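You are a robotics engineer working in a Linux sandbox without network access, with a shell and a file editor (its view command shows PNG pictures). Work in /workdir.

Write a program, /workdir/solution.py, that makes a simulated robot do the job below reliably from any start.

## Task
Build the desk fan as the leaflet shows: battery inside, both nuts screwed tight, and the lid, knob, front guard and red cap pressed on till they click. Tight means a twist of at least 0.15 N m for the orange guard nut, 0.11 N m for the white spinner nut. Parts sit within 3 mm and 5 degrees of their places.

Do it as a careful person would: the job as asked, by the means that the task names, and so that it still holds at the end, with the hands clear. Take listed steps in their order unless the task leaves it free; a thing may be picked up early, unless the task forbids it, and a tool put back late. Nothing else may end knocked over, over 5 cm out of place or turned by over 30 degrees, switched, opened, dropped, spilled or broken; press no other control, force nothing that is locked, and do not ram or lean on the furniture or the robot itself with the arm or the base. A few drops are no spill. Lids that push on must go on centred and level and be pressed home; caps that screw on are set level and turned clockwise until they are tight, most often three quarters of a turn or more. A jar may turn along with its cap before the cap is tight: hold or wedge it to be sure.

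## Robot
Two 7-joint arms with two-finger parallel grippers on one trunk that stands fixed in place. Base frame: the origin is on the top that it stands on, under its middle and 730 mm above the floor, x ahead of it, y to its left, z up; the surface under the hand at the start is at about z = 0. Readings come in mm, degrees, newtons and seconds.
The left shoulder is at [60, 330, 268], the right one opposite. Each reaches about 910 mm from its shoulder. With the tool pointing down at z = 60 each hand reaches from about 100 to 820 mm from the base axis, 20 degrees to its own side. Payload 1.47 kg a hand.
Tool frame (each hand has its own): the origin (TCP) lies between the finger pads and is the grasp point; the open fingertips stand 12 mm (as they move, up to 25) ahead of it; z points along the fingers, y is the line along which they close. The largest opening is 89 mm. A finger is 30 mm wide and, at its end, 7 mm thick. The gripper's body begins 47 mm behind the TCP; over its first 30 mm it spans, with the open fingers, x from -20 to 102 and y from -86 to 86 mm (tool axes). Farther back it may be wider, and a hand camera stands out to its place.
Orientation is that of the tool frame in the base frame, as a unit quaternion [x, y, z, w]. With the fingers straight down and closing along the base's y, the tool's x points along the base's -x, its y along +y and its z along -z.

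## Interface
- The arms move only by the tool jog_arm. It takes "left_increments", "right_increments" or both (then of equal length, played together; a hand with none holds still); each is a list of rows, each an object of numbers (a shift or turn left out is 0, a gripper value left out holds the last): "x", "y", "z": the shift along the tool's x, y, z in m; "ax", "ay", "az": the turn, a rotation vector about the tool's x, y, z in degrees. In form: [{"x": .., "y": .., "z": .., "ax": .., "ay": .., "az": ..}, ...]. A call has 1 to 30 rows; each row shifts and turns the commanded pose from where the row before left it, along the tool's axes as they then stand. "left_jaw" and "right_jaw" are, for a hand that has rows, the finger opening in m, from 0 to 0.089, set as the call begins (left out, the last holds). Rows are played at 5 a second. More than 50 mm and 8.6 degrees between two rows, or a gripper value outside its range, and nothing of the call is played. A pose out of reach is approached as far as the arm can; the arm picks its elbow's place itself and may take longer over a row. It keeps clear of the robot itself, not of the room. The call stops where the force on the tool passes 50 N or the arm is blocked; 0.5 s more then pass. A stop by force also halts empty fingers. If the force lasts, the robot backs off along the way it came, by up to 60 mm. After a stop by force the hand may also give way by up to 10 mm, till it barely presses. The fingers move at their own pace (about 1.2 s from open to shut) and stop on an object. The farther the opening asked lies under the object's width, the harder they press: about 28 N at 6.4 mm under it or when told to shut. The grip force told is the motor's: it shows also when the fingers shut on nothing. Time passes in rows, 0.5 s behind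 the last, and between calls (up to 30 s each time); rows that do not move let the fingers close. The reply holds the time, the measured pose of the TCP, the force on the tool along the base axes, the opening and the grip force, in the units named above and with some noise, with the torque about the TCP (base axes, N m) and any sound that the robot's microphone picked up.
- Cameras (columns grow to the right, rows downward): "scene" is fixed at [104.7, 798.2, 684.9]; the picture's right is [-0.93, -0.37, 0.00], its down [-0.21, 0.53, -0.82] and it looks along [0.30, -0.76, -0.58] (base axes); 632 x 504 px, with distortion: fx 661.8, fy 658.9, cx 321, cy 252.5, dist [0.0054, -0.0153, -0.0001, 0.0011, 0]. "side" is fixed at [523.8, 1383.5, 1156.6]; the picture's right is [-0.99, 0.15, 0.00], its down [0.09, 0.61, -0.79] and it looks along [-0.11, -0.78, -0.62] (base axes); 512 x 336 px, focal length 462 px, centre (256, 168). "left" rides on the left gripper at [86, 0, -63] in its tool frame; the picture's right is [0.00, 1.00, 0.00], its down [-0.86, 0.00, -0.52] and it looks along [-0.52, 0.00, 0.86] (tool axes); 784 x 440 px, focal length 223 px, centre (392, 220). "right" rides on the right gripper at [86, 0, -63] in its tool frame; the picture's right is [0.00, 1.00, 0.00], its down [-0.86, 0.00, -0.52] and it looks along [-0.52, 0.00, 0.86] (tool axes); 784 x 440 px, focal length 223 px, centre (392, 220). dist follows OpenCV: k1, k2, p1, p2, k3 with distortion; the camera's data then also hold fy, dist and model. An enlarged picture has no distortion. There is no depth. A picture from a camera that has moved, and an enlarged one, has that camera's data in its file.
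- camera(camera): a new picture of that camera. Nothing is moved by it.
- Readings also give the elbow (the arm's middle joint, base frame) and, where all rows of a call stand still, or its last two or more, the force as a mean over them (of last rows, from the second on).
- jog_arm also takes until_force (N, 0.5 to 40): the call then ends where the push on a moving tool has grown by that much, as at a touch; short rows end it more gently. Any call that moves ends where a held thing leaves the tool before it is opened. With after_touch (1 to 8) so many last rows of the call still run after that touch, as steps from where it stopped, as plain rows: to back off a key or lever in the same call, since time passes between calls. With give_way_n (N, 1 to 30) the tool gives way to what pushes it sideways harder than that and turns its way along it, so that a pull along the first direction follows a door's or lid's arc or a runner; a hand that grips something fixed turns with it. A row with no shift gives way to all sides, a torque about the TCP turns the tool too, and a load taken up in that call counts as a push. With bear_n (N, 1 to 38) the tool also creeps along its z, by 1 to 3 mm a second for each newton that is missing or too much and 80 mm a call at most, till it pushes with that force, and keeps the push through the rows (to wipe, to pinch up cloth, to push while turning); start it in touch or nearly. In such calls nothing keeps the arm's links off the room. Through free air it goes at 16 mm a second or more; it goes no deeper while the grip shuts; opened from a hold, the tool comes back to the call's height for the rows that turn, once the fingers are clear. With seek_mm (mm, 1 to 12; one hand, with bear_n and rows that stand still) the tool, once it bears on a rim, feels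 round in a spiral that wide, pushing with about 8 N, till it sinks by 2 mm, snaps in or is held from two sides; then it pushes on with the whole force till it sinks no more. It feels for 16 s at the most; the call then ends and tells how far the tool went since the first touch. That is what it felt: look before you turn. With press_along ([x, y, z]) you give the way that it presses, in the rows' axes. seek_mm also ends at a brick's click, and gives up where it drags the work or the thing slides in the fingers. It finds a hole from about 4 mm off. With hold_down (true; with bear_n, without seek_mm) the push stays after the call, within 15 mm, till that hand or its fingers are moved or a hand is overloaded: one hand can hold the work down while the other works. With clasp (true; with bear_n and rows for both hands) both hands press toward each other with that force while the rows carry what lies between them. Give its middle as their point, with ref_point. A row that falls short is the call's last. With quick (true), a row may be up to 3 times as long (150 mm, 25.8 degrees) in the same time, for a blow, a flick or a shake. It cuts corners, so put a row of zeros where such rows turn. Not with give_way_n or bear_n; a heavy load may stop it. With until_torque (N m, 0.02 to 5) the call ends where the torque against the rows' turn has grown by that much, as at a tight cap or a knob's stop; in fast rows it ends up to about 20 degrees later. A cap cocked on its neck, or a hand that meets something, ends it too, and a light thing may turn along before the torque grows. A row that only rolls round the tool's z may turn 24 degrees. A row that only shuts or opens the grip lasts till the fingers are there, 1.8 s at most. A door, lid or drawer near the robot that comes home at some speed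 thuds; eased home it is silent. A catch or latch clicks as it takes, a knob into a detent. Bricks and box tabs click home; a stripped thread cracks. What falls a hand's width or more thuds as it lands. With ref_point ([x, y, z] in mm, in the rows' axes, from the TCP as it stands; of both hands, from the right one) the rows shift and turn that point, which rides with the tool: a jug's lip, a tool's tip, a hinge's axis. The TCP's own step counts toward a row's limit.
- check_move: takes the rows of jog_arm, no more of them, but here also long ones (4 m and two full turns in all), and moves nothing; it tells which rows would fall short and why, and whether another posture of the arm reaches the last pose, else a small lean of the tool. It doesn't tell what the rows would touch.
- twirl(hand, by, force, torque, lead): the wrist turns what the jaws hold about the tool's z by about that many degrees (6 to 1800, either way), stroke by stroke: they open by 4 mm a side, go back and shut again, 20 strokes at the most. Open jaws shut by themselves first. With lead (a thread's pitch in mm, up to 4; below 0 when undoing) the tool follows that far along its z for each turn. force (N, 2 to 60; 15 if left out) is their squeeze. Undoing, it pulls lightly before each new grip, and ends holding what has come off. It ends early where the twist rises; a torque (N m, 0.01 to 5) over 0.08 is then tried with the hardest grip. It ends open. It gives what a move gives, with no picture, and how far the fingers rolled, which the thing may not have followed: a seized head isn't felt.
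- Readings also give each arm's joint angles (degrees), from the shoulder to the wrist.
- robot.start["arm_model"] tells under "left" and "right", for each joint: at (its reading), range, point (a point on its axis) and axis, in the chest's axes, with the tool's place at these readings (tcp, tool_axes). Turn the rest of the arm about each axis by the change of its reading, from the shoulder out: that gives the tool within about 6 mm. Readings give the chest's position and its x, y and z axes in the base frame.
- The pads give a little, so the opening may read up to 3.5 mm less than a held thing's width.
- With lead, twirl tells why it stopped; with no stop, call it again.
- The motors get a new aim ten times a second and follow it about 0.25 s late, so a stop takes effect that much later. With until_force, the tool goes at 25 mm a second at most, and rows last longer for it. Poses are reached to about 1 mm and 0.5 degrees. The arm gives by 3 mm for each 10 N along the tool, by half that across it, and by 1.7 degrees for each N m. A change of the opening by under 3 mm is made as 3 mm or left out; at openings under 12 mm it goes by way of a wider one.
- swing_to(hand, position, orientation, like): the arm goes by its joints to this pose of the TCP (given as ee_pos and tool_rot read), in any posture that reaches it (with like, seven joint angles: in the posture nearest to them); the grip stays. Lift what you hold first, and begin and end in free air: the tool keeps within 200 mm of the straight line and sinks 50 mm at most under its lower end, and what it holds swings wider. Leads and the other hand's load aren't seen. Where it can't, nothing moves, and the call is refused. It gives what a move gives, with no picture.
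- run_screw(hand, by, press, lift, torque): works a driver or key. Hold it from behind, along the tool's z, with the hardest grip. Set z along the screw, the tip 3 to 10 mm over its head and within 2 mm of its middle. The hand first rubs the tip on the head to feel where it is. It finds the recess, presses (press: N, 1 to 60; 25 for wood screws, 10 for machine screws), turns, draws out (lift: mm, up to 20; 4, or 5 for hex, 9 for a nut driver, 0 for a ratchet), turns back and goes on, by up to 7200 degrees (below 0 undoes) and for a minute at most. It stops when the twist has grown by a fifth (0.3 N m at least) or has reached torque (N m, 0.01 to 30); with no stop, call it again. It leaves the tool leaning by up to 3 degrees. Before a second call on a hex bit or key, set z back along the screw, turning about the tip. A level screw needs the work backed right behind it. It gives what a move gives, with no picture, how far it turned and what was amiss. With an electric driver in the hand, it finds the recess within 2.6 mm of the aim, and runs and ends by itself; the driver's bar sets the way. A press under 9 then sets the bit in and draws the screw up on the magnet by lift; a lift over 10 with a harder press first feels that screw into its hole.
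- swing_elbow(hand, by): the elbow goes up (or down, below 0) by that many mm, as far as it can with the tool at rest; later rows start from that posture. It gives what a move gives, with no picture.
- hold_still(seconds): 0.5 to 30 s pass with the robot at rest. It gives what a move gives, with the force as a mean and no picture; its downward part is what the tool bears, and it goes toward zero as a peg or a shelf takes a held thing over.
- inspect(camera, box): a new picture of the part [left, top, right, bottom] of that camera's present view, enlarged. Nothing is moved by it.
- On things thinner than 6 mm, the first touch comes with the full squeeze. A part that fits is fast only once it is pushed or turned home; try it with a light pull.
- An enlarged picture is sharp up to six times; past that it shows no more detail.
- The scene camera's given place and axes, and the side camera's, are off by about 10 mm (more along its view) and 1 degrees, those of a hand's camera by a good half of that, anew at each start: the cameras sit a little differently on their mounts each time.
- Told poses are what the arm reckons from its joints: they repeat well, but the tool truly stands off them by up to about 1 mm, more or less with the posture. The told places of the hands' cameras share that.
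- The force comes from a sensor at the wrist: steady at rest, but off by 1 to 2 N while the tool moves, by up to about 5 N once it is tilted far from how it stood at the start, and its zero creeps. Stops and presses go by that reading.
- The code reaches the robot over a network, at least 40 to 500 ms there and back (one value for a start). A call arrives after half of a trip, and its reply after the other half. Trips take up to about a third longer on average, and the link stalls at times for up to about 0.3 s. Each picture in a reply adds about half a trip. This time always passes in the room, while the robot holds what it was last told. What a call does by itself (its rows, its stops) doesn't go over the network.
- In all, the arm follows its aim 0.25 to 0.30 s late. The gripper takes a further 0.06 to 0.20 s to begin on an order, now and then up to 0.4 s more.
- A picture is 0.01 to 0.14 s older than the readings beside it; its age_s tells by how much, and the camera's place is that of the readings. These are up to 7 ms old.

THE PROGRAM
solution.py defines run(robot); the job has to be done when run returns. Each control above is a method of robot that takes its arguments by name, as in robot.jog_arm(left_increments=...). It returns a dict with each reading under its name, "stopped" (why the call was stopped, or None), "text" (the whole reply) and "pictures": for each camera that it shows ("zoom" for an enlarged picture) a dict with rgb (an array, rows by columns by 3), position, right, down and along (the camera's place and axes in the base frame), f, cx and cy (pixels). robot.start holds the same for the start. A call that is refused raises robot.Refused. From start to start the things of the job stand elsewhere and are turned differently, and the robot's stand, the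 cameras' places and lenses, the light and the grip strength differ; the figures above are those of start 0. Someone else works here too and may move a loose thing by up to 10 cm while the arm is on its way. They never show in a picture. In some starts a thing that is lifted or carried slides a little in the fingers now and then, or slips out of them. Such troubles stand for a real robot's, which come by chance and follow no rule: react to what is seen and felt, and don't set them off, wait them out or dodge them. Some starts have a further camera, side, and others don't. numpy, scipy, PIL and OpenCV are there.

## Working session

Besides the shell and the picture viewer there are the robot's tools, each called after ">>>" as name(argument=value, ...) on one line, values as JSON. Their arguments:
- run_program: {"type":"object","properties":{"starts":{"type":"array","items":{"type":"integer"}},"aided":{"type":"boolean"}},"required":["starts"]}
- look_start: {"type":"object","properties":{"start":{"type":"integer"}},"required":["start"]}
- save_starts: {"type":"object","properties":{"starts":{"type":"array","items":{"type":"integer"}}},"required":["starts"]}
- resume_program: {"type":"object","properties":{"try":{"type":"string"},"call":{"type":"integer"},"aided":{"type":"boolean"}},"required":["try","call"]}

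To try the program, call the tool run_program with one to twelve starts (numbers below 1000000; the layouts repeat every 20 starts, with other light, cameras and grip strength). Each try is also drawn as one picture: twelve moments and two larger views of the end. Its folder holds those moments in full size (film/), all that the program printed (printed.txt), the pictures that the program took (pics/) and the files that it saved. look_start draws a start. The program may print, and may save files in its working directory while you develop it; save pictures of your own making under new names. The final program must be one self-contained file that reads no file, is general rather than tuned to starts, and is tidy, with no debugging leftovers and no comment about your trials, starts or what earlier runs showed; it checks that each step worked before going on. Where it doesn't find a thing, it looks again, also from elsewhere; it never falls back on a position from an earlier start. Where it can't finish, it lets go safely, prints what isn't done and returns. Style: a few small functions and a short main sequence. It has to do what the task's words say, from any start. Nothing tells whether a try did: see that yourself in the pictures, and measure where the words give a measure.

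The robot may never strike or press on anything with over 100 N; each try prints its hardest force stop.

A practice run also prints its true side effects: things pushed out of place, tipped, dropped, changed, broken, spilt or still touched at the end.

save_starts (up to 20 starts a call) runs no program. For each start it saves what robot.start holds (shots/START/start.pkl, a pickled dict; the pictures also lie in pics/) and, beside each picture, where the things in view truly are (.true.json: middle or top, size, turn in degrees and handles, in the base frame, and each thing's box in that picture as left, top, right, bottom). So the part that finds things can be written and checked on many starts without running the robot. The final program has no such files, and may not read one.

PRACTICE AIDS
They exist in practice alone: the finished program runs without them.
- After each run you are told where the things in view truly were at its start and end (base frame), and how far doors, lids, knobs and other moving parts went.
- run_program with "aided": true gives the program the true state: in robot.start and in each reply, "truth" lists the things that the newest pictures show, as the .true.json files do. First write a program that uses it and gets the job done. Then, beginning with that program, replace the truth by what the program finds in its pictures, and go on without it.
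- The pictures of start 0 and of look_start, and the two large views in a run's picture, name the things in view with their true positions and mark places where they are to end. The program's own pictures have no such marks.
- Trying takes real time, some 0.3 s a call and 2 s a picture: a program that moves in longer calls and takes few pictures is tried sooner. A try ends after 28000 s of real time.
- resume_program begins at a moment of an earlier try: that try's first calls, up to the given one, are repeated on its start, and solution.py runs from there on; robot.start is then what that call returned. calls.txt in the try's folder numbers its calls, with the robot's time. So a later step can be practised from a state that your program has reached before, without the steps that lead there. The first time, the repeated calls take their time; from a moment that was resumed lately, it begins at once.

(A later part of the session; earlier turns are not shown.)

```bash
cd /workdir; python3 -c "
import pickle,json,glob
for s in range(20):
    d=pickle.load(open(f'shots/{s}/start.pkl','rb'))
    T={}
    for f in glob.glob(f'shots/{s}/pics/*.true.json'):
        for t in json.load(open(f))['things']: T[t['name']]=t
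    print('==',s,d['left_ee_pos'],d['right_ee_pos'],d['left_tool_rot'],d['right_tool_rot'],list(d['pictures']), d['chest position'])
    for n,t in sorted(T.items()): print('   ',n,t['centre'],t['size'],t['yaw'],t['tilt'],t['foot_top_z'], {k:v for k,v in t.items() if k not in ('name','centre','size','yaw','tilt','foot_top_z','box')} or '')
"; python3 -c "
import numpy,scipy,cv2,PIL;print(numpy.__version__,scipy.__version__,cv2.__version__,PIL.__version__)"; python3 -c "import matplotlib"; which gcc g++ clang
```

```text
== 0 [391.0, 20.9, 352.5] [444.4, -333.4, 273.2] [0.0, 1.0, 0.0, 0.001] [0.0, 1.0, 0.0, 0.0] ['scene', 'right', 'left', 'side'] [0.0, -0.1, 267.9]
    black parts tray [364.0, -50.0, 4.0] [760.0, 300.0, 8.0] -90.0 0 [0.0, 8.0] 
    blue fan blade [290.0, 111.0, 15.0] [120.0, 131.0, 22.0] -120.0 0 [4.0, 26.0] 
    blue rimmed front guard [416.0, -332.0, 33.0] [180.0, 180.0, 57.0] -90.0 0 [4.0, 61.0] 
    desk fan base [334.0, -50.0, 85.0] [156.0, 215.0, 162.0] -90.0 0 [4.0, 166.0] 
    fan leaflet [632.0, 278.0, 133.0] [420.0, 193.0, 265.0] -89.0 0 [0.0, 265.0] 
    green battery pack [439.0, 85.0, 14.0] [70.0, 37.0, 19.0] 0.0 0 [4.0, 23.0] 
    grey battery lid [274.0, -202.0, 14.0] [80.0, 74.0, 19.0] -90.0 0 [4.0, 23.0] 
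    orange guard nut [374.0, -185.0, 11.0] [44.0, 44.0, 14.0] -90.0 0 [4.0, 18.0] 
    red centre cap [264.0, -360.0, 13.0] [38.0, 38.0, 18.0] -90.0 0 [4.0, 22.0] 
    white rear guard [418.0, 232.0, 24.0] [173.0, 173.0, 40.0] -90.0 0 [4.0, 44.0] 
    white spinner nut [449.0, -185.0, 15.0] [26.0, 26.0, 21.0] -90.0 0 [4.0, 25.0] 
    yellow speed knob [264.0, -290.0, 13.0] [27.0, 27.0, 17.0] -90.0 0 [4.0, 21.0] 
== 1 [524.7, 0.6, 307.8] [350.5, -415.1, 366.6] [0.0, 1.0, 0.0, 0.0] [0.0, 1.0, 0.0, 0.0] ['scene', 'right', 'left', 'side'] [0.0, -0.0, 268.1]
    black parts tray [362.0, -102.0, 4.0] [760.0, 300.0, 8.0] -90.0 0 [0.0, 8.0] 
    blue fan blade [287.0, 58.0, 15.0] [120.0, 131.0, 22.0] -120.0 0 [4.0, 26.0] 
    blue rimmed front guard [414.0, -384.0, 33.0] [180.0, 180.0, 57.0] -90.0 0 [4.0, 61.0] 
    desk fan base [331.0, -102.0, 85.0] [156.0, 215.0, 162.0] -90.0 0 [4.0, 166.0] 
    fan leaflet [628.0, 214.0, 133.0] [420.0, 193.0, 265.0] -89.0 0 [0.0, 265.0] 
    green battery pack [437.0, 33.0, 14.0] [70.0, 37.0, 19.0] 0.0 0 [4.0, 23.0] 
    grey battery lid [272.0, -254.0, 14.0] [80.0, 74.0, 19.0] -90.0 0 [4.0, 23.0] 
    orange guard nut [372.0, -237.0, 11.0] [44.0, 44.0, 14.0] -90.0 0 [4.0, 18.0] 
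    red centre cap [262.0, -412.0, 13.0] [38.0, 38.0, 18.0] -90.0 0 [4.0, 22.0] 
    white rear guard [415.0, 180.0, 24.0] [173.0, 173.0, 40.0] -90.0 0 [4.0, 44.0] 
    white spinner nut [447.0, -237.0, 15.0] [26.0, 26.0, 21.0] -90.0 0 [4.0, 25.0] 
    yellow speed knob [262.0, -342.0, 13.0] [27.0, 27.0, 17.0] -90.0 0 [4.0, 21.0] 
== 2 [386.6, 62.9, 306.1] [343.8, -309.6, 341.5] [0.002, 1.0, 0.001, 0.001] [0.0, 1.0, 0.0, 0.0] ['scene', 'right', 'left', 'side'] [0.0, -0.2, 267.8]
    black parts tray [362.0, -51.0, 4.0] [760.0, 300.0, 8.0] -90.0 0 [0.0, 8.0] 
    blue fan blade [288.0, 109.0, 15.0] [120.0, 131.0, 22.0] -120.0 0 [4.0, 26.0] 
    blue rimmed front guard [415.0, -333.0, 33.0] [180.0, 180.0, 57.0] -90.0 0 [4.0, 61.0] 
    desk fan base [332.0, -52.0, 85.0] [156.0, 215.0, 162.0] -90.0 0 [4.0, 166.0] 
    fan leaflet [635.0, 275.0, 133.0] [420.0, 193.0, 265.0] -89.0 0 [0.0, 265.0] 
    green battery pack [437.0, 84.0, 14.0] [70.0, 37.0, 19.0] 0.0 0 [4.0, 23.0] 
    grey battery lid [273.0, -204.0, 14.0] [80.0, 74.0, 19.0] -90.0 0 [4.0, 23.0] 
    orange guard nut [373.0, -186.0, 11.0] [44.0, 44.0, 14.0] -90.0 0 [4.0, 18.0] 
    red centre cap [263.0, -362.0, 13.0] [38.0, 38.0, 18.0] -90.0 0 [4.0, 22.0] 
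    white rear guard [416.0, 231.0, 24.0] [173.0, 173.0, 40.0] -90.0 0 [4.0, 44.0] 
    white spinner nut [448.0, -186.0, 15.0] [26.0, 26.0, 21.0] -90.0 0 [4.0, 25.0] 
    yellow speed knob [263.0, -292.0, 13.0] [27.0, 27.0, 17.0] -90.0 0 [4.0, 21.0] 
== 3 [371.8, 123.3, 322.1] [393.1, -244.3, 347.1] [0.0, 1.0, 0.0, 0.0] [0.0, 1.0, 0.001, 0.001] ['scene', 'right', 'left', 'side'] [-0.1, 0.3, 267.9]
    black parts tray [368.0, -8.0, 4.0] [760.0, 300.0, 8.0] -90.0 0 [0.0, 8.0] 
    blue fan blade [293.0, 153.0, 15.0] [120.0, 131.0, 22.0] -120.0 0 [4.0, 26.0] 
    blue rimmed front guard [420.0, -289.0, 33.0] [180.0, 180.0, 57.0] -90.0 0 [4.0, 61.0] 
    desk fan base [337.0, -8.0, 85.0] [156.0, 215.0, 162.0] -90.0 0 [4.0, 166.0] 
    fan leaflet [631.0, 310.0, 133.0] [420.0, 193.0, 265.0] -90.0 0 [0.0, 265.0] 
    green battery pack [442.0, 128.0, 14.0] [70.0, 37.0, 19.0] 0.0 0 [4.0, 23.0] 
    grey battery lid [278.0, -160.0, 14.0] [80.0, 74.0, 19.0] -90.0 0 [4.0, 23.0] 
    orange guard nut [378.0, -143.0, 11.0] [44.0, 44.0, 14.0] -90.0 0 [4.0, 18.0] 
    red centre cap [269.0, -318.0, 13.0] [38.0, 38.0, 18.0] -90.0 0 [4.0, 22.0] 
    white rear guard [421.0, 275.0, 24.0] [173.0, 173.0, 40.0] -90.0 0 [4.0, 44.0] 
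    white spinner nut [473.0, -139.0, 15.0] [26.0, 26.0, 21.0] -60.0 0 [4.0, 25.0] 
    yellow speed knob [268.0, -248.0, 13.0] [27.0, 27.0, 17.0] -90.0 0 [4.0, 21.0] 
== 4 [377.5, 104.1, 350.3] [321.4, -224.0, 373.7] [0.0, 1.0, 0.0, 0.0] [0.001, 1.0, -0.002, 0.0] ['scene', 'right', 'left', 'side'] [0.1, 0.1, 267.9]
    black parts tray [313.0, -2.0, 4.0] [760.0, 300.0, 8.0] -90.0 0 [0.0, 8.0] 
    blue fan blade [239.0, 158.0, 15.0] [120.0, 131.0, 22.0] -120.0 0 [4.0, 26.0] 
    blue rimmed front guard [365.0, -284.0, 33.0] [180.0, 180.0, 57.0] -90.0 0 [4.0, 61.0] 
    desk fan base [282.0, -2.0, 85.0] [156.0, 215.0, 162.0] -90.0 0 [4.0, 166.0] 
    fan leaflet [576.0, 365.0, 133.0] [420.0, 193.0, 265.0] -90.0 0 [0.0, 265.0] 
    green battery pack [438.0, 94.0, 14.0] [70.0, 37.0, 19.0] 84.0 0 [4.0, 23.0] 
    grey battery lid [223.0, -154.0, 14.0] [80.0, 74.0, 19.0] -90.0 0 [4.0, 23.0] 
    orange guard nut [323.0, -137.0, 11.0] [44.0, 44.0, 14.0] -90.0 0 [4.0, 18.0] 
    red centre cap [213.0, -312.0, 13.0] [38.0, 38.0, 18.0] -90.0 0 [4.0, 22.0] 
    white rear guard [367.0, 280.0, 24.0] [173.0, 173.0, 40.0] -90.0 0 [4.0, 44.0] 
    white spinner nut [398.0, -137.0, 15.0] [26.0, 26.0, 21.0] -90.0 0 [4.0, 25.0] 
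    yellow speed knob [213.0, -242.0, 13.0] [27.0, 27.0, 17.0] -90.0 0 [4.0, 21.0] 
== 5 [462.2, -13.8, 308.8] [341.5, -311.9, 357.8] [0.0, 1.0, 0.0, 0.0] [-0.001, 1.0, 0.002, 0.0] ['scene', 'right', 'left', 'side'] [-0.1, 0.0, 267.9]
    black parts tray [316.0, -70.0, 4.0] [760.0, 300.0, 8.0] -91.0 0 [0.0, 8.0] 
    blue fan blade [243.0, 92.0, 15.0] [120.0, 131.0, 22.0] -121.0 0 [4.0, 26.0] 
    blue rimmed front guard [365.0, -352.0, 33.0] [180.0, 180.0, 57.0] -91.0 0 [4.0, 61.0] 
    desk fan base [285.0, -70.0, 85.0] [156.0, 215.0, 162.0] -91.0 0 [4.0, 166.0] 
    fan leaflet [581.0, 260.0, 133.0] [420.0, 193.0, 265.0] -90.0 0 [0.0, 265.0] 
    green battery pack [392.0, 64.0, 14.0] [70.0, 37.0, 19.0] -1.0 0 [4.0, 23.0] 
    grey battery lid [224.0, -221.0, 14.0] [80.0, 74.0, 19.0] -91.0 0 [4.0, 23.0] 
    mailer leaflet [563.0, -130.0, 783.0] [420.0, 193.0, 265.0] -90.0 0 [650.0, 915.0] 
    orange guard nut [324.0, -205.0, 11.0] [44.0, 44.0, 14.0] -91.0 0 [4.0, 18.0] 
    red centre cap [213.0, -379.0, 13.0] [38.0, 38.0, 18.0] -91.0 0 [4.0, 22.0] 
    white rear guard [373.0, 212.0, 24.0] [173.0, 173.0, 40.0] -91.0 0 [4.0, 44.0] 
    white spinner nut [399.0, -206.0, 15.0] [26.0, 26.0, 21.0] -91.0 0 [4.0, 25.0] 
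    yellow speed knob [213.0, -309.0, 13.0] [27.0, 27.0, 17.0] -91.0 0 [4.0, 21.0] 
== 6 [389.2, 38.3, 336.2] [322.5, -221.7, 371.3] [0.0, 1.0, 0.0, -0.001] [0.0, 1.0, 0.0, 0.0] ['scene', 'right', 'left', 'side'] [-0.1, -0.1, 268.1]
    black parts tray [364.0, -50.0, 4.0] [760.0, 300.0, 8.0] -90.0 0 [0.0, 8.0] 
    blue fan blade [290.0, 111.0, 15.0] [120.0, 131.0, 22.0] -120.0 0 [4.0, 26.0] 
    blue rimmed front guard [416.0, -332.0, 33.0] [180.0, 180.0, 57.0] -90.0 0 [4.0, 61.0] 
    desk fan base [334.0, -50.0, 85.0] [156.0, 215.0, 162.0] -90.0 0 [4.0, 166.0] 
    fan leaflet [633.0, 198.0, 133.0] [420.0, 193.0, 265.0] -91.0 0 [0.0, 265.0] 
    green battery pack [439.0, 85.0, 14.0] [70.0, 37.0, 19.0] 0.0 0 [4.0, 23.0] 
    grey battery lid [274.0, -202.0, 14.0] [80.0, 74.0, 19.0] -90.0 0 [4.0, 23.0] 
    orange guard nut [374.0, -185.0, 11.0] [44.0, 44.0, 14.0] -90.0 0 [4.0, 18.0] 
    red centre cap [264.0, -360.0, 13.0] [38.0, 38.0, 18.0] -90.0 0 [4.0, 22.0] 
    white rear guard [418.0, 232.0, 24.0] [173.0, 173.0, 40.0] -90.0 0 [4.0, 44.0] 
    white spinner nut [449.0, -185.0, 15.0] [26.0, 26.0, 21.0] -90.0 0 [4.0, 25.0] 
    yellow speed knob [264.0, -290.0, 13.0] [27.0, 27.0, 17.0] -90.0 0 [4.0, 21.0] 
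== 7 [374.7, 114.0, 366.3] [409.6, -216.0, 306.5] [0.0, 1.0, 0.0, 0.0] [0.001, 1.0, 0.0, 0.001] ['scene', 'right', 'left', 'side'] [0.2, 0.2, 267.8]
    black parts tray [314.0, 0.0, 4.0] [760.0, 300.0, 8.0] -90.0 0 [0.0, 8.0] 
    blue fan blade [240.0, 161.0, 15.0] [120.0, 131.0, 22.0] -120.0 0 [4.0, 26.0] 
    blue rimmed front guard [366.0, -282.0, 33.0] [180.0, 180.0, 57.0] -90.0 0 [4.0, 61.0] 
    desk fan base [284.0, 0.0, 85.0] [156.0, 215.0, 162.0] -90.0 0 [4.0, 166.0] 
    fan leaflet [581.0, 305.0, 133.0] [420.0, 193.0, 265.0] -91.0 0 [0.0, 265.0] 
    green battery pack [389.0, 135.0, 14.0] [70.0, 37.0, 19.0] 0.0 0 [4.0, 23.0] 
    grey battery lid [224.0, -152.0, 14.0] [80.0, 74.0, 19.0] -90.0 0 [4.0, 23.0] 
    orange guard nut [324.0, -135.0, 11.0] [44.0, 44.0, 14.0] -90.0 0 [4.0, 18.0] 
    red centre cap [214.0, -310.0, 13.0] [38.0, 38.0, 18.0] -90.0 0 [4.0, 22.0] 
    white rear guard [368.0, 282.0, 24.0] [173.0, 173.0, 40.0] -90.0 0 [4.0, 44.0] 
    white spinner nut [399.0, -135.0, 15.0] [26.0, 26.0, 21.0] -90.0 0 [4.0, 25.0] 
    yellow speed knob [214.0, -240.0, 13.0] [27.0, 27.0, 17.0] -90.0 0 [4.0, 21.0] 
== 8 [389.3, -42.6, 321.6] [411.3, -381.2, 293.0] [0.0, 1.0, 0.0, 0.0] [0.001, 1.0, 0.0, 0.0] ['scene', 'right', 'left', 'side'] [-0.1, -0.0, 268.1]
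    black parts tray [314.0, -100.0, 4.0] [760.0, 300.0, 8.0] -90.0 0 [0.0, 8.0] 
    blue fan blade [240.0, 61.0, 15.0] [120.0, 131.0, 22.0] -120.0 0 [4.0, 26.0] 
    blue rimmed front guard [366.0, -382.0, 33.0] [180.0, 180.0, 57.0] -90.0 0 [4.0, 61.0] 
    desk fan base [284.0, -100.0, 85.0] [156.0, 215.0, 162.0] -90.0 0 [4.0, 166.0] 
    fan leaflet [583.0, 220.0, 133.0] [420.0, 193.0, 265.0] -91.0 0 [0.0, 265.0] 
    green battery pack [389.0, 35.0, 14.0] [70.0, 37.0, 19.0] 0.0 0 [4.0, 23.0] 
    grey battery lid [224.0, -252.0, 14.0] [80.0, 74.0, 19.0] -90.0 0 [4.0, 23.0] 
    orange guard nut [324.0, -235.0, 11.0] [44.0, 44.0, 14.0] -90.0 0 [4.0, 18.0] 
    red centre cap [229.0, -429.0, 13.0] [38.0, 38.0, 18.0] 1.0 0 [4.0, 22.0] 
    white rear guard [368.0, 182.0, 24.0] [173.0, 173.0, 40.0] -90.0 0 [4.0, 44.0] 
    white spinner nut [399.0, -235.0, 15.0] [26.0, 26.0, 21.0] -90.0 0 [4.0, 25.0] 
    yellow speed knob [214.0, -340.0, 13.0] [27.0, 27.0, 17.0] -90.0 0 [4.0, 21.0] 
== 9 [386.6, 63.4, 280.9] [340.0, -192.9, 348.7] [0.0, 1.0, 0.001, 0.0] [-0.001, 1.0, 0.0, 0.0] ['scene', 'right', 'left', 'side'] [0.1, 0.0, 268.1]
    black parts tray [314.0, 0.0, 4.0] [760.0, 300.0, 8.0] -90.0 0 [0.0, 8.0] 
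    blue fan blade [240.0, 161.0, 15.0] [120.0, 131.0, 22.0] -120.0 0 [4.0, 26.0] 
    blue rimmed front guard [366.0, -282.0, 33.0] [180.0, 180.0, 57.0] -90.0 0 [4.0, 61.0] 
    desk fan base [284.0, 0.0, 85.0] [156.0, 215.0, 162.0] -90.0 0 [4.0, 166.0] 
    fan leaflet [583.0, 340.0, 133.0] [420.0, 193.0, 265.0] -90.0 0 [0.0, 265.0] 
    green battery pack [389.0, 135.0, 14.0] [70.0, 37.0, 19.0] 0.0 0 [4.0, 23.0] 
    grey battery lid [224.0, -152.0, 14.0] [80.0, 74.0, 19.0] -90.0 0 [4.0, 23.0] 
    orange guard nut [324.0, -135.0, 11.0] [44.0, 44.0, 14.0] -90.0 0 [4.0, 18.0] 
    red centre cap [214.0, -310.0, 13.0] [38.0, 38.0, 18.0] -90.0 0 [4.0, 22.0] 
    white rear guard [368.0, 282.0, 24.0] [173.0, 173.0, 40.0] -90.0 0 [4.0, 44.0] 
    white spinner nut [399.0, -135.0, 15.0] [26.0, 26.0, 21.0] -90.0 0 [4.0, 25.0] 
    yellow speed knob [214.0, -240.0, 13.0] [27.0, 27.0, 17.0] -90.0 0 [4.0, 21.0] 
== 10 [486.3, 94.5, 267.5] [344.4, -187.0, 343.8] [0.0, 1.0, 0.0, 0.0] [0.001, 1.0, -0.001, 0.0] ['scene', 'right', 'left', 'side'] [0.1, 0.1, 267.9]
    black parts tray [314.0, 0.0, 4.0] [760.0, 300.0, 8.0] -90.0 0 [0.0, 8.0] 
    blue fan blade [240.0, 161.0, 15.0] [120.0, 131.0, 22.0] -120.0 0 [4.0, 26.0] 
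    blue rimmed front guard [366.0, -282.0, 33.0] [180.0, 180.0, 57.0] -90.0 0 [4.0, 61.0] 
    desk fan base [284.0, 0.0, 85.0] [156.0, 215.0, 162.0] -90.0 0 [4.0, 166.0] 
    fan leaflet [580.0, 322.0, 133.0] [420.0, 193.0, 265.0] -90.0 0 [0.0, 265.0] 
    green battery pack [389.0, 135.0, 14.0] [70.0, 37.0, 19.0] 0.0 0 [4.0, 23.0] 
    grey battery lid [224.0, -152.0, 14.0] [80.0, 74.0, 19.0] -90.0 0 [4.0, 23.0] 
    orange guard nut [324.0, -135.0, 11.0] [44.0, 44.0, 14.0] -90.0 0 [4.0, 18.0] 
    red centre cap [214.0, -310.0, 13.0] [38.0, 38.0, 18.0] -90.0 0 [4.0, 22.0] 
    white rear guard [368.0, 282.0, 24.0] [173.0, 173.0, 40.0] -90.0 0 [4.0, 44.0] 
    white spinner nut [399.0, -135.0, 15.0] [26.0, 26.0, 21.0] -90.0 0 [4.0, 25.0] 
    yellow speed knob [214.0, -240.0, 13.0] [27.0, 27.0, 17.0] -90.0 0 [4.0, 21.0] 
== 11 [389.2, 43.9, 326.2] [370.2, -401.0, 344.7] [0.0, 1.0, 0.0, 0.0] [0.0, 1.0, 0.0, -0.001] ['scene', 'right', 'left', 'side'] [0.0, -0.1, 268.1]
    black parts tray [364.0, -100.0, 4.0] [760.0, 300.0, 8.0] -90.0 0 [0.0, 8.0] 
    blue fan blade [290.0, 61.0, 15.0] [120.0, 131.0, 22.0] -120.0 0 [4.0, 26.0] 
    blue rimmed front guard [416.0, -382.0, 33.0] [180.0, 180.0, 57.0] -90.0 0 [4.0, 61.0] 
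    desk fan base [334.0, -100.0, 85.0] [156.0, 215.0, 162.0] -90.0 0 [4.0, 166.0] 
    fan leaflet [631.0, 210.0, 133.0] [420.0, 193.0, 265.0] -90.0 0 [0.0, 265.0] 
    green battery pack [439.0, 35.0, 14.0] [70.0, 37.0, 19.0] 0.0 0 [4.0, 23.0] 
    grey battery lid [274.0, -252.0, 14.0] [80.0, 74.0, 19.0] -90.0 0 [4.0, 23.0] 
    orange guard nut [374.0, -235.0, 11.0] [44.0, 44.0, 14.0] -90.0 0 [4.0, 18.0] 
    red centre cap [264.0, -410.0, 13.0] [38.0, 38.0, 18.0] -90.0 0 [4.0, 22.0] 
    white rear guard [418.0, 182.0, 24.0] [173.0, 173.0, 40.0] -90.0 0 [4.0, 44.0] 
    white spinner nut [449.0, -235.0, 15.0] [26.0, 26.0, 21.0] -90.0 0 [4.0, 25.0] 
    yellow speed knob [264.0, -340.0, 13.0] [27.0, 27.0, 17.0] -90.0 0 [4.0, 21.0] 
== 12 [382.2, 84.0, 322.6] [368.1, -280.9, 304.3] [0.0, 1.0, 0.001, -0.001] [0.0, 1.0, -0.002, 0.001] ['scene', 'right', 'left', 'side'] [0.1, -0.1, 267.9]
    black parts tray [314.0, 0.0, 4.0] [760.0, 300.0, 8.0] -90.0 0 [0.0, 8.0] 
    blue fan blade [240.0, 161.0, 15.0] [120.0, 131.0, 22.0] -120.0 0 [4.0, 26.0] 
    blue rimmed front guard [366.0, -282.0, 33.0] [180.0, 180.0, 57.0] -90.0 0 [4.0, 61.0] 
    desk fan base [284.0, 0.0, 85.0] [156.0, 215.0, 162.0] -90.0 0 [4.0, 166.0] 
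    fan leaflet [581.0, 310.0, 133.0] [420.0, 193.0, 265.0] -90.0 0 [0.0, 265.0] 
    green battery pack [389.0, 135.0, 14.0] [70.0, 37.0, 19.0] 0.0 0 [4.0, 23.0] 
    grey battery lid [224.0, -152.0, 14.0] [80.0, 74.0, 19.0] -90.0 0 [4.0, 23.0] 
    orange guard nut [324.0, -135.0, 11.0] [44.0, 44.0, 14.0] -90.0 0 [4.0, 18.0] 
    red centre cap [214.0, -310.0, 13.0] [38.0, 38.0, 18.0] -90.0 0 [4.0, 22.0] 
    white rear guard [368.0, 282.0, 24.0] [173.0, 173.0, 40.0] -90.0 0 [4.0, 44.0] 
    white spinner nut [399.0, -135.0, 15.0] [26.0, 26.0, 21.0] -90.0 0 [4.0, 25.0] 
    yellow speed knob [214.0, -240.0, 13.0] [27.0, 27.0, 17.0] -90.0 0 [4.0, 21.0] 
== 13 [319.4, 26.9, 373.5] [373.7, -441.4, 334.2] [0.0, 1.0, 0.0, 0.0] [0.0, 1.0, 0.0, 0.0] ['scene', 'right', 'left', 'side'] [0.1, -0.1, 268.1]
    black parts tray [364.0, -100.0, 4.0] [760.0, 300.0, 8.0] -90.0 0 [0.0, 8.0] 
    blue fan blade [290.0, 61.0, 15.0] [120.0, 131.0, 22.0] -120.0 0 [4.0, 26.0] 
    blue rimmed front guard [416.0, -382.0, 33.0] [180.0, 180.0, 57.0] -90.0 0 [4.0, 61.0] 
    desk fan base [334.0, -100.0, 85.0] [156.0, 215.0, 162.0] -90.0 0 [4.0, 166.0] 
    green battery pack [439.0, 35.0, 14.0] [70.0, 37.0, 19.0] 0.0 0 [4.0, 23.0] 
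    grey battery lid [274.0, -252.0, 14.0] [80.0, 74.0, 19.0] -90.0 0 [4.0, 23.0] 
    orange guard nut [374.0, -235.0, 11.0] [44.0, 44.0, 14.0] -90.0 0 [4.0, 18.0] 
    red centre cap [264.0, -410.0, 13.0] [38.0, 38.0, 18.0] -90.0 0 [4.0, 22.0] 
    white rear guard [418.0, 182.0, 24.0] [173.0, 173.0, 40.0] -90.0 0 [4.0, 44.0] 
    white spinner nut [449.0, -235.0, 15.0] [26.0, 26.0, 21.0] -90.0 0 [4.0, 25.0] 
    yellow speed knob [264.0, -340.0, 13.0] [27.0, 27.0, 17.0] -90.0 0 [4.0, 21.0] 
== 14 [439.5, 144.9, 290.2] [374.7, -271.3, 300.5] [0.0, 1.0, 0.0, 0.0] [0.0, 1.0, 0.0, 0.001] ['scene', 'right', 'left', 'side'] [-0.1, 0.1, 268.0]
    black parts tray [314.0, 0.0, 4.0] [760.0, 300.0, 8.0] -90.0 0 [0.0, 8.0] 
    blue fan blade [240.0, 161.0, 15.0] [120.0, 131.0, 22.0] -120.0 0 [4.0, 26.0] 
    blue rimmed front guard [366.0, -282.0, 33.0] [180.0, 180.0, 57.0] -90.0 0 [4.0, 61.0] 
    desk fan base [284.0, 0.0, 85.0] [156.0, 215.0, 162.0] -90.0 0 [4.0, 166.0] 
    fan leaflet [581.0, 310.0, 133.0] [420.0, 193.0, 265.0] -90.0 0 [0.0, 265.0] 
    green battery pack [389.0, 135.0, 14.0] [70.0, 37.0, 19.0] 0.0 0 [4.0, 23.0] 
    grey battery lid [224.0, -152.0, 14.0] [80.0, 74.0, 19.0] -90.0 0 [4.0, 23.0] 
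    orange guard nut [324.0, -135.0, 11.0] [44.0, 44.0, 14.0] -90.0 0 [4.0, 18.0] 
    red centre cap [214.0, -310.0, 13.0] [38.0, 38.0, 18.0] -90.0 0 [4.0, 22.0] 
    white rear guard [368.0, 282.0, 24.0] [173.0, 173.0, 40.0] -90.0 0 [4.0, 44.0] 
    white spinner nut [399.0, -135.0, 15.0] [26.0, 26.0, 21.0] -90.0 0 [4.0, 25.0] 
    yellow speed knob [214.0, -240.0, 13.0] [27.0, 27.0, 17.0] -90.0 0 [4.0, 21.0] 
== 15 [382.8, 81.0, 289.2] [368.6, -280.1, 305.1] [0.001, 1.0, 0.0, 0.0] [0.0, 1.0, -0.001, 0.001] ['scene', 'right', 'left', 'side'] [-0.1, -0.0, 268.0]
    black parts tray [314.0, 0.0, 4.0] [760.0, 300.0, 8.0] -90.0 0 [0.0, 8.0] 
    blue fan blade [240.0, 161.0, 15.0] [120.0, 131.0, 22.0] -120.0 0 [4.0, 26.0] 
    blue rimmed front guard [366.0, -282.0, 33.0] [180.0, 180.0, 57.0] -90.0 0 [4.0, 61.0] 
    desk fan base [284.0, 0.0, 85.0] [156.0, 215.0, 162.0] -90.0 0 [4.0, 166.0] 
    fan leaflet [581.0, 310.0, 133.0] [420.0, 193.0, 265.0] -90.0 0 [0.0, 265.0] 
    green battery pack [389.0, 135.0, 14.0] [70.0, 37.0, 19.0] 0.0 0 [4.0, 23.0] 
    grey battery lid [224.0, -152.0, 14.0] [80.0, 74.0, 19.0] -90.0 0 [4.0, 23.0] 
    orange guard nut [324.0, -135.0, 11.0] [44.0, 44.0, 14.0] -90.0 0 [4.0, 18.0] 
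    red centre cap [214.0, -310.0, 13.0] [38.0, 38.0, 18.0] -90.0 0 [4.0, 22.0] 
    white rear guard [368.0, 282.0, 24.0] [173.0, 173.0, 40.0] -90.0 0 [4.0, 44.0] 
    white spinner nut [399.0, -135.0, 15.0] [26.0, 26.0, 21.0] -90.0 0 [4.0, 25.0] 
    yellow speed knob [214.0, -240.0, 13.0] [27.0, 27.0, 17.0] -90.0 0 [4.0, 21.0] 
== 16 [316.0, 48.7, 369.1] [460.3, -323.3, 280.2] [0.001, 1.0, 0.001, 0.0] [-0.001, 1.0, -0.001, -0.001] ['scene', 'right', 'left', 'side'] [0.0, -0.1, 268.2]
    black parts tray [314.0, 0.0, 4.0] [760.0, 300.0, 8.0] -90.0 0 [0.0, 8.0] 
    blue fan blade [240.0, 161.0, 15.0] [120.0, 131.0, 22.0] -120.0 0 [4.0, 26.0] 
    blue rimmed front guard [366.0, -282.0, 33.0] [180.0, 180.0, 57.0] -90.0 0 [4.0, 61.0] 
    desk fan base [284.0, 0.0, 85.0] [156.0, 215.0, 162.0] -90.0 0 [4.0, 166.0] 
    green battery pack [389.0, 135.0, 14.0] [70.0, 37.0, 19.0] 0.0 0 [4.0, 23.0] 
    grey battery lid [224.0, -152.0, 14.0] [80.0, 74.0, 19.0] -90.0 0 [4.0, 23.0] 
    orange guard nut [324.0, -135.0, 11.0] [44.0, 44.0, 14.0] -90.0 0 [4.0, 18.0] 
    red centre cap [214.0, -310.0, 13.0] [38.0, 38.0, 18.0] -90.0 0 [4.0, 22.0] 
    white rear guard [368.0, 282.0, 24.0] [173.0, 173.0, 40.0] -90.0 0 [4.0, 44.0] 
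    white spinner nut [399.0, -135.0, 15.0] [26.0, 26.0, 21.0] -90.0 0 [4.0, 25.0] 
    yellow speed knob [214.0, -240.0, 13.0] [27.0, 27.0, 17.0] -90.0 0 [4.0, 21.0] 
== 17 [449.1, 111.3, 267.8] [346.1, -183.1, 353.7] [0.0, 1.0, 0.0, 0.0] [0.0, 1.0, 0.0, 0.0] ['scene', 'right', 'left', 'side'] [0.2, 0.1, 268.0]
    black parts tray [314.0, 0.0, 4.0] [760.0, 300.0, 8.0] -90.0 0 [0.0, 8.0] 
    blue fan blade [240.0, 161.0, 15.0] [120.0, 131.0, 22.0] -120.0 0 [4.0, 26.0] 
    blue rimmed front guard [366.0, -282.0, 33.0] [180.0, 180.0, 57.0] -90.0 0 [4.0, 61.0] 
    desk fan base [284.0, 0.0, 85.0] [156.0, 215.0, 162.0] -90.0 0 [4.0, 166.0] 
    fan leaflet [581.0, 310.0, 133.0] [420.0, 193.0, 265.0] -90.0 0 [0.0, 265.0] 
    green battery pack [389.0, 135.0, 14.0] [70.0, 37.0, 19.0] 0.0 0 [4.0, 23.0] 
    grey battery lid [224.0, -152.0, 14.0] [80.0, 74.0, 19.0] -90.0 0 [4.0, 23.0] 
    mailer leaflet [563.0, -80.0, 783.0] [420.0, 193.0, 265.0] -90.0 0 [650.0, 915.0] 
    orange guard nut [324.0, -135.0, 11.0] [44.0, 44.0, 14.0] -90.0 0 [4.0, 18.0] 
    red centre cap [214.0, -310.0, 13.0] [38.0, 38.0, 18.0] -90.0 0 [4.0, 22.0] 
    white rear guard [368.0, 282.0, 24.0] [173.0, 173.0, 40.0] -90.0 0 [4.0, 44.0] 
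    white spinner nut [399.0, -135.0, 15.0] [26.0, 26.0, 21.0] -90.0 0 [4.0, 25.0] 
    yellow speed knob [214.0, -240.0, 13.0] [27.0, 27.0, 17.0] -90.0 0 [4.0, 21.0] 
== 18 [441.6, 138.5, 282.4] [380.3, -263.5, 298.1] [0.0, 1.0, 0.0, 0.0] [0.0, 1.0, 0.0, 0.0] ['scene', 'right', 'left', 'side'] [-0.1, 0.1, 268.0]
    black parts tray [314.0, 0.0, 4.0] [760.0, 300.0, 8.0] -90.0 0 [0.0, 8.0] 
    blue fan blade [240.0, 161.0, 15.0] [120.0, 131.0, 22.0] -120.0 0 [4.0, 26.0] 
    blue rimmed front guard [366.0, -282.0, 33.0] [180.0, 180.0, 57.0] -90.0 0 [4.0, 61.0] 
    desk fan base [284.0, 0.0, 85.0] [156.0, 215.0, 162.0] -90.0 0 [4.0, 166.0] 
    fan leaflet [581.0, 310.0, 133.0] [420.0, 193.0, 265.0] -90.0 0 [0.0, 265.0] 
    green battery pack [389.0, 135.0, 14.0] [70.0, 37.0, 19.0] 0.0 0 [4.0, 23.0] 
    grey battery lid [224.0, -152.0, 14.0] [80.0, 74.0, 19.0] -90.0 0 [4.0, 23.0] 
    orange guard nut [324.0, -135.0, 11.0] [44.0, 44.0, 14.0] -90.0 0 [4.0, 18.0] 
    red centre cap [214.0, -310.0, 13.0] [38.0, 38.0, 18.0] -90.0 0 [4.0, 22.0] 
    white rear guard [368.0, 282.0, 24.0] [173.0, 173.0, 40.0] -90.0 0 [4.0, 44.0] 
    white spinner nut [399.0, -135.0, 15.0] [26.0, 26.0, 21.0] -90.0 0 [4.0, 25.0] 
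    yellow speed knob [214.0, -240.0, 13.0] [27.0, 27.0, 17.0] -90.0 0 [4.0, 21.0] 
== 19 [382.5, 85.4, 294.9] [399.1, -234.8, 292.6] [0.0, 1.0, 0.0, 0.0] [0.001, 1.0, 0.001, 0.0] ['scene', 'right', 'left', 'side'] [-0.0, 0.0, 268.1]
    black parts tray [314.0, 0.0, 4.0] [760.0, 300.0, 8.0] -90.0 0 [0.0, 8.0] 
    blue fan blade [240.0, 161.0, 15.0] [120.0, 131.0, 22.0] -120.0 0 [4.0, 26.0] 
    blue rimmed front guard [366.0, -282.0, 33.0] [180.0, 180.0, 57.0] -90.0 0 [4.0, 61.0] 
    desk fan base [284.0, 0.0, 85.0] [156.0, 215.0, 162.0] -90.0 0 [4.0, 166.0] 
    fan leaflet [581.0, 310.0, 133.0] [420.0, 193.0, 265.0] -90.0 0 [0.0, 265.0] 
    green battery pack [389.0, 135.0, 14.0] [70.0, 37.0, 19.0] 0.0 0 [4.0, 23.0] 
    grey battery lid [224.0, -152.0, 14.0] [80.0, 74.0, 19.0] -90.0 0 [4.0, 23.0] 
    orange guard nut [324.0, -135.0, 11.0] [44.0, 44.0, 14.0] -90.0 0 [4.0, 18.0] 
    red centre cap [214.0, -310.0, 13.0] [38.0, 38.0, 18.0] -90.0 0 [4.0, 22.0] 
    white rear guard [368.0, 282.0, 24.0] [173.0, 173.0, 40.0] -90.0 0 [4.0, 44.0] 
    white spinner nut [399.0, -135.0, 15.0] [26.0, 26.0, 21.0] -90.0 0 [4.0, 25.0] 
    yellow speed knob [214.0, -240.0, 13.0] [27.0, 27.0, 17.0] -90.0 0 [4.0, 21.0] 
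2.3.5 1.16.1 4.12.0 12.3.0Traceback (most recent call last):
  File "<string>", line 1, in <module>
    import matplotlib
ModuleNotFoundError: No module named 'matplotlib'
which: no gcc in (/usr/local/sbin:/usr/local/bin:/usr/sbin:/usr/bin:/sbin:/bin)
which: no g++ in (/usr/local/sbin:/usr/local/bin:/usr/sbin:/usr/bin:/sbin:/bin)
which: no clang in (/usr/local/sbin:/usr/local/bin:/usr/sbin:/usr/bin:/sbin:/bin)
```

```bash
cd /workdir; mkdir -p v; python3 -c "
import pickle,cv2,numpy as np
for cam,nm in (('scene','a'),('left','b'),('right','c')):
    ims=[]
    for s in range(20):
        d=pickle.load(open(f'shots/{s}/start.pkl','rb'))
        im=d['pictures'][cam]['rgb'][:,:,::-1]
        im=cv2.resize(im,(400,int(400*(504/632 if cam=='scene' else 440/784))),interpolation=cv2.INTER_AREA).copy()
        cv2.putText(im,str(s),(5,20),0,0.7,(0,255,255),2)
        ims.append(im)
    cv2.imwrite(f'v/all_{cam}.png',np.vstack([np.hstack(ims[i*5:i*5+5]) for i in range(4)]))
"
```

```text
(no output)
```

View /workdir/v/all_scene.png

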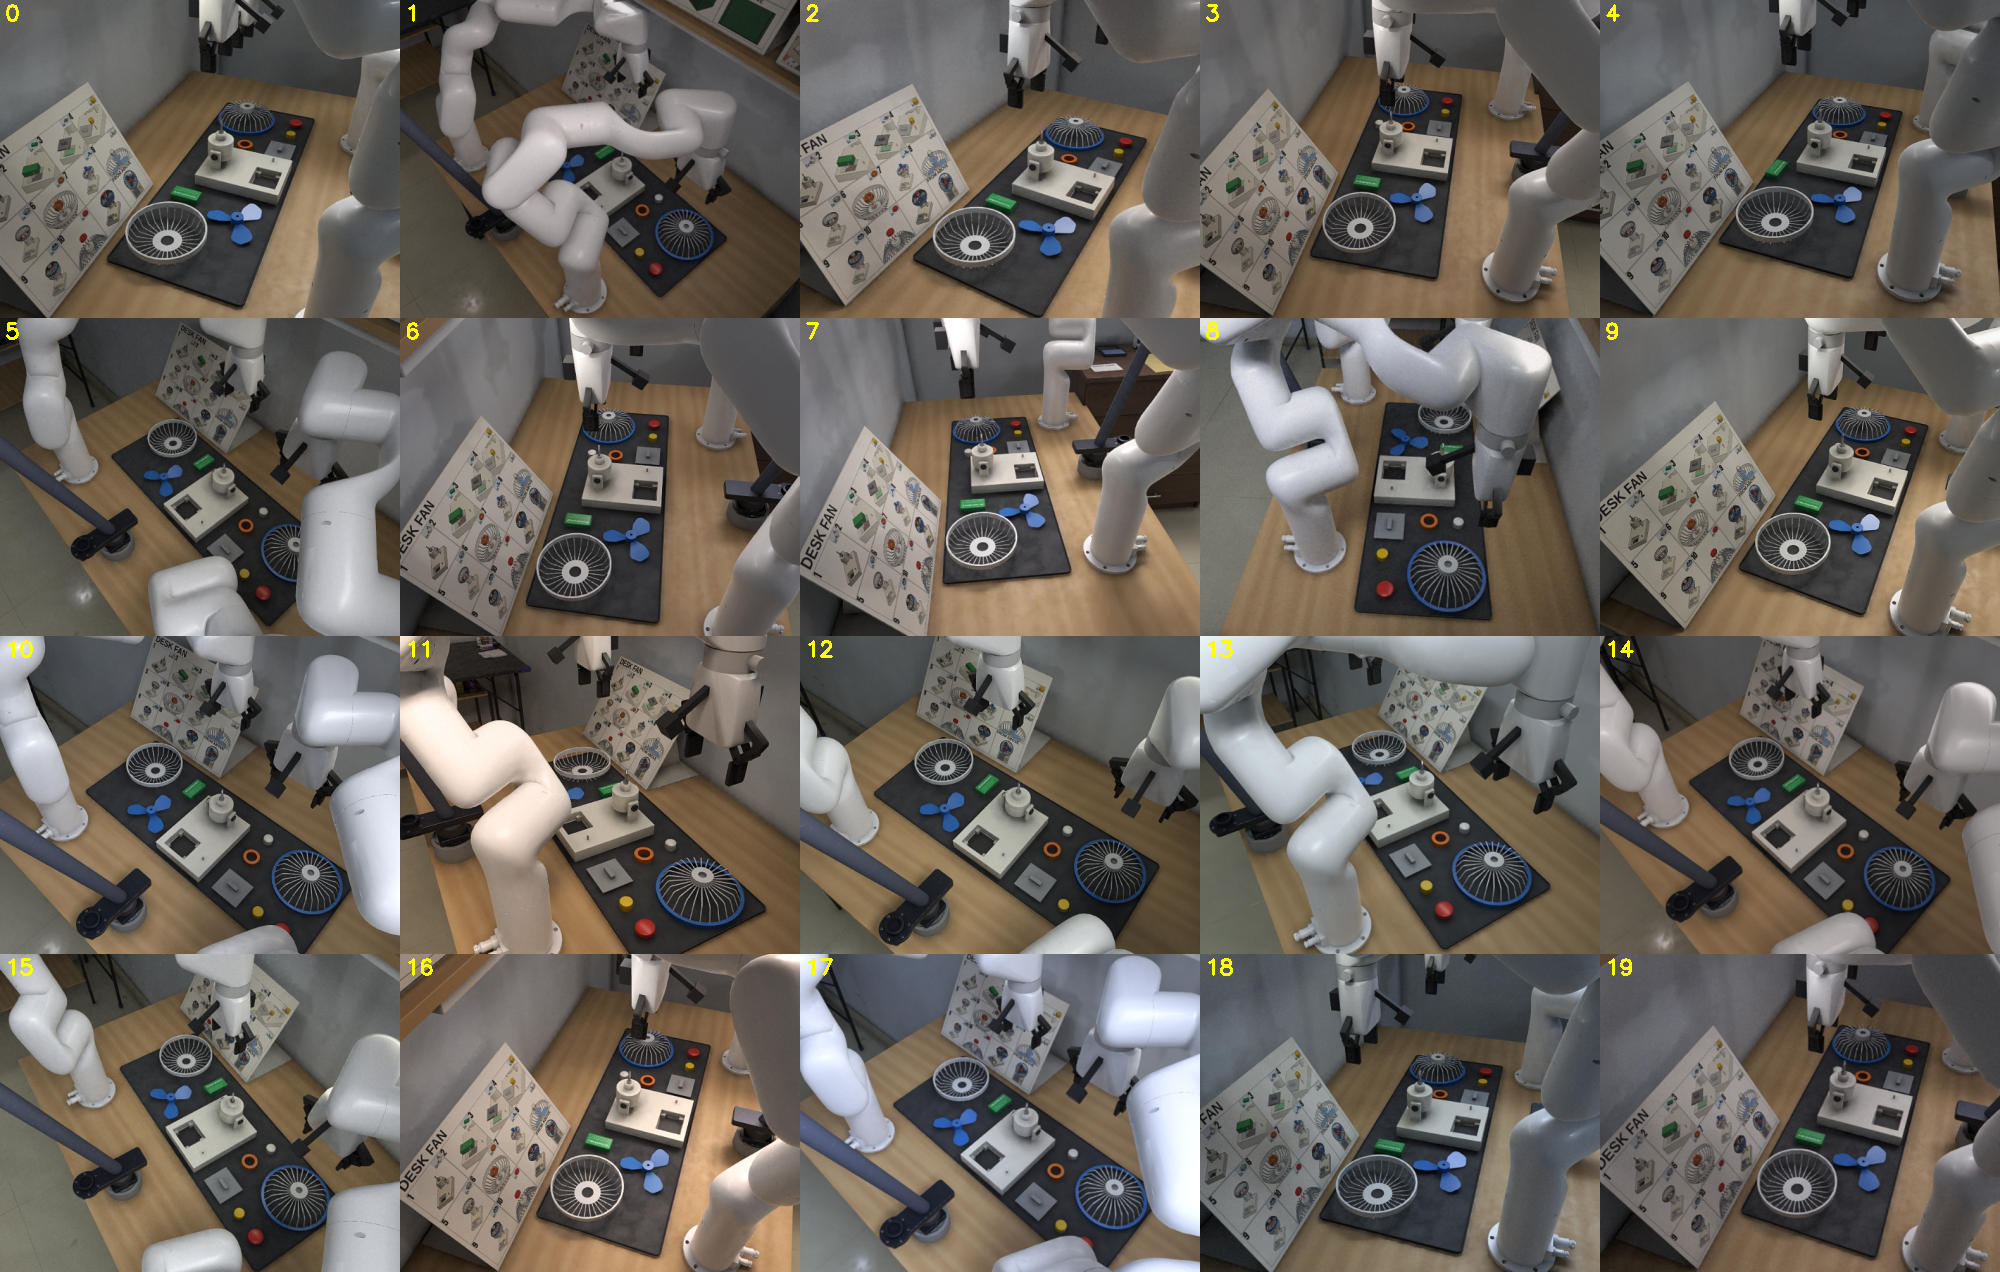

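View /workdir/v/all_left.png

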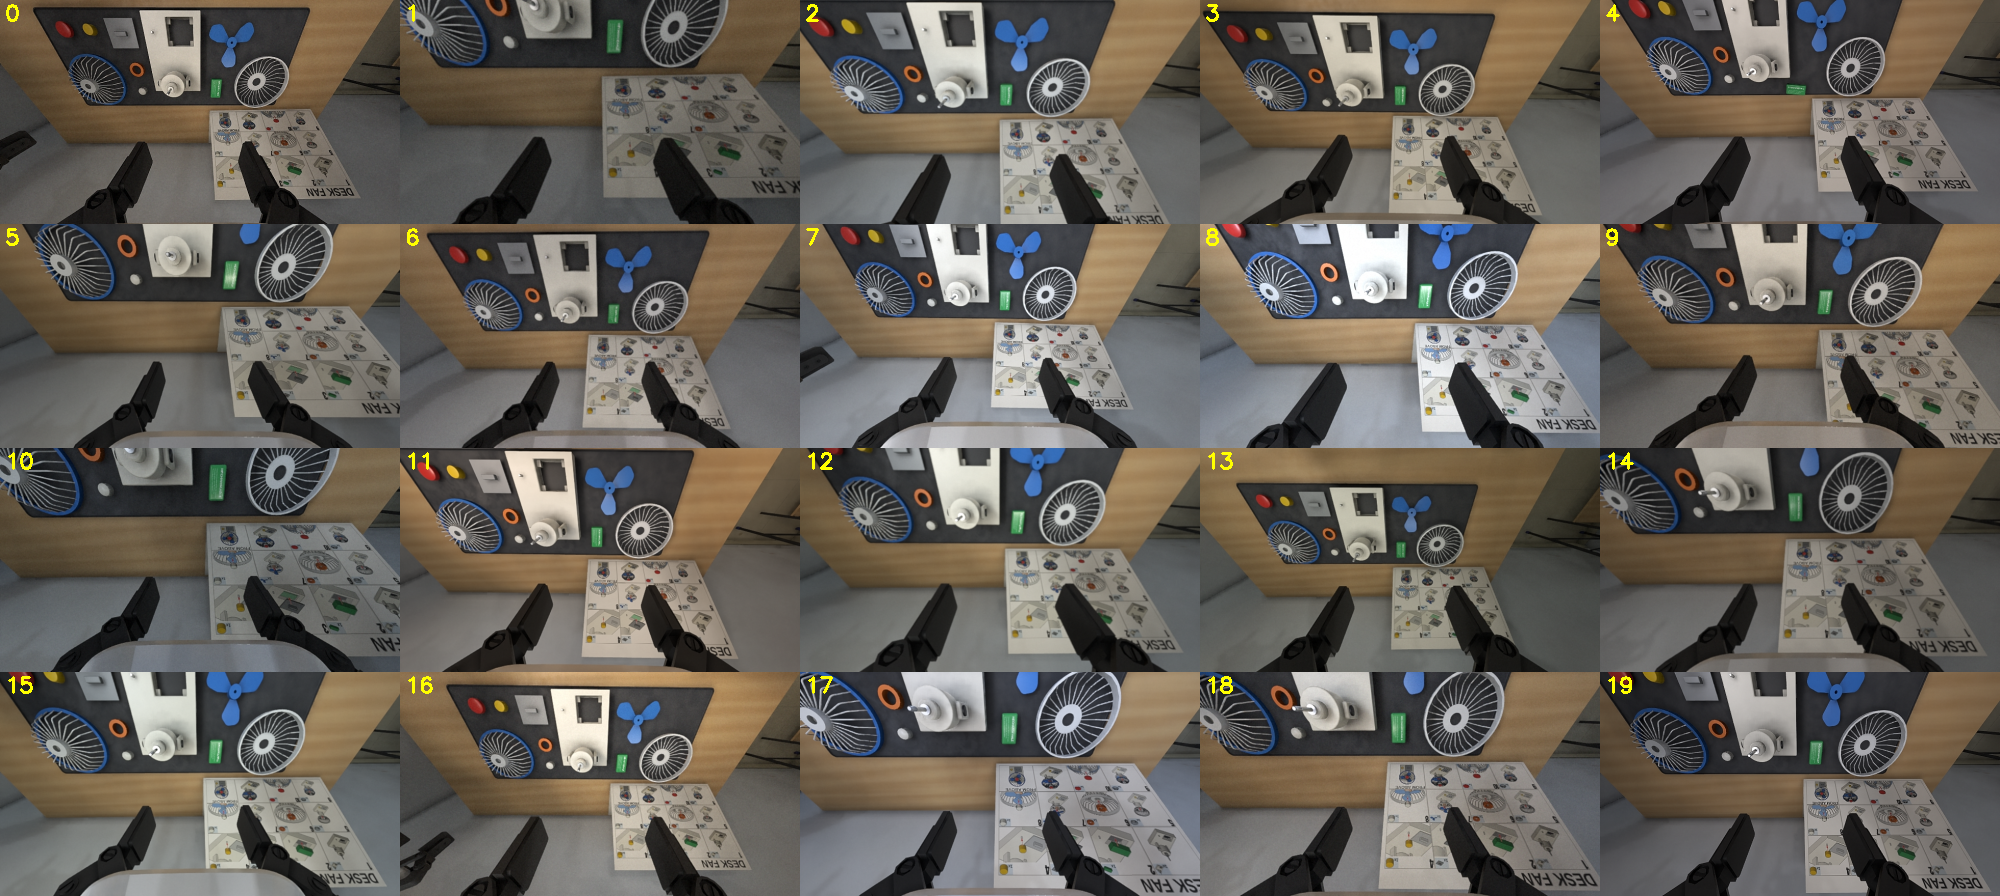

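```bash
cd /workdir; cat > lib0.py <<'EOF'
import numpy as np, cv2
from scipy.spatial.transform import Rotation as Rot

DOWN = Rot.from_quat([0, 1, 0, 0])

class Arm:
    def __init__(s, robot, side):
        s.r, s.side = robot, side
        s.update(robot.start)
    def update(s, rep):
        s.rep = rep
        s.p = np.array(rep[s.side + '_ee_pos'], float)
        s.R = Rot.from_quat(rep[s.side + '_tool_rot'])
        return rep
    def rows(s, p, R, step=45., astep=8.):
        p = np.array(p, float)
        rv = (s.R.inv() * R).as_rotvec(degrees=True)
        n = max(1, int(np.ceil(max(np.linalg.norm(p - s.p) / step, np.linalg.norm(rv) / astep))))
        rows = []
        Rc = s.R
        for i in range(n):
            d = Rc.inv().apply((p - s.p) / n) / 1000
            rows.append(dict(x=d[0], y=d[1], z=d[2], ax=rv[0] / n, ay=rv[1] / n, az=rv[2] / n))
            Rc = Rc * Rot.from_rotvec(rv / n, degrees=True)
        return rows
    def jog(s, rows, jaw=None, **k):
        if jaw is not None: k[s.side + '_jaw'] = jaw / 1000
        k[s.side + '_increments'] = rows
        return s.update(s.r.jog_arm(**k))
    def go(s, p, R=None, jaw=None, step=45., **k):
        rows = s.rows(p, s.R if R is None else R, step)
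        for i in range(0, len(rows), 30):
            rep = s.jog(rows[i:i+30], jaw, **k)
        return rep
def yaw(a, pitch=0):
    return Rot.from_euler('z', a, degrees=True) * DOWN * Rot.from_euler('y', pitch, degrees=True)
EOF
cat lib0.py > solution.py; cat >> solution.py <<'EOF'

def run(robot):
    L = Arm(robot, 'left')
    rep = L.go([450, 250, 330], yaw(0))
    print(rep['text']); print(rep.keys(), list(rep['pictures']))
    rep = L.go([500, 278, 250], yaw(0, -25))
    print(rep['text'])
    rep = robot.camera(camera='left')
    print(rep['text']); print(rep.keys(), list(rep['pictures']))
    for b in ([100,0,400,220],[384,0,684,220],[100,200,400,420],[384,200,684,420],[0,0,784,440]):
        rep = robot.inspect(camera='left', box=b)
        print(rep['text'], {a:(b if a!='rgb' else b.shape) for a,b in rep['pictures']['zoom'].items()})
    for b in ([0,130,250,330],[0,300,250,504]):
        rep = robot.inspect(camera='scene', box=b)
        print(rep['text'], {a:(b if a!='rgb' else b.shape) for a,b in rep['pictures']['zoom'].items()})
EOF
```

```text
(no output)
```

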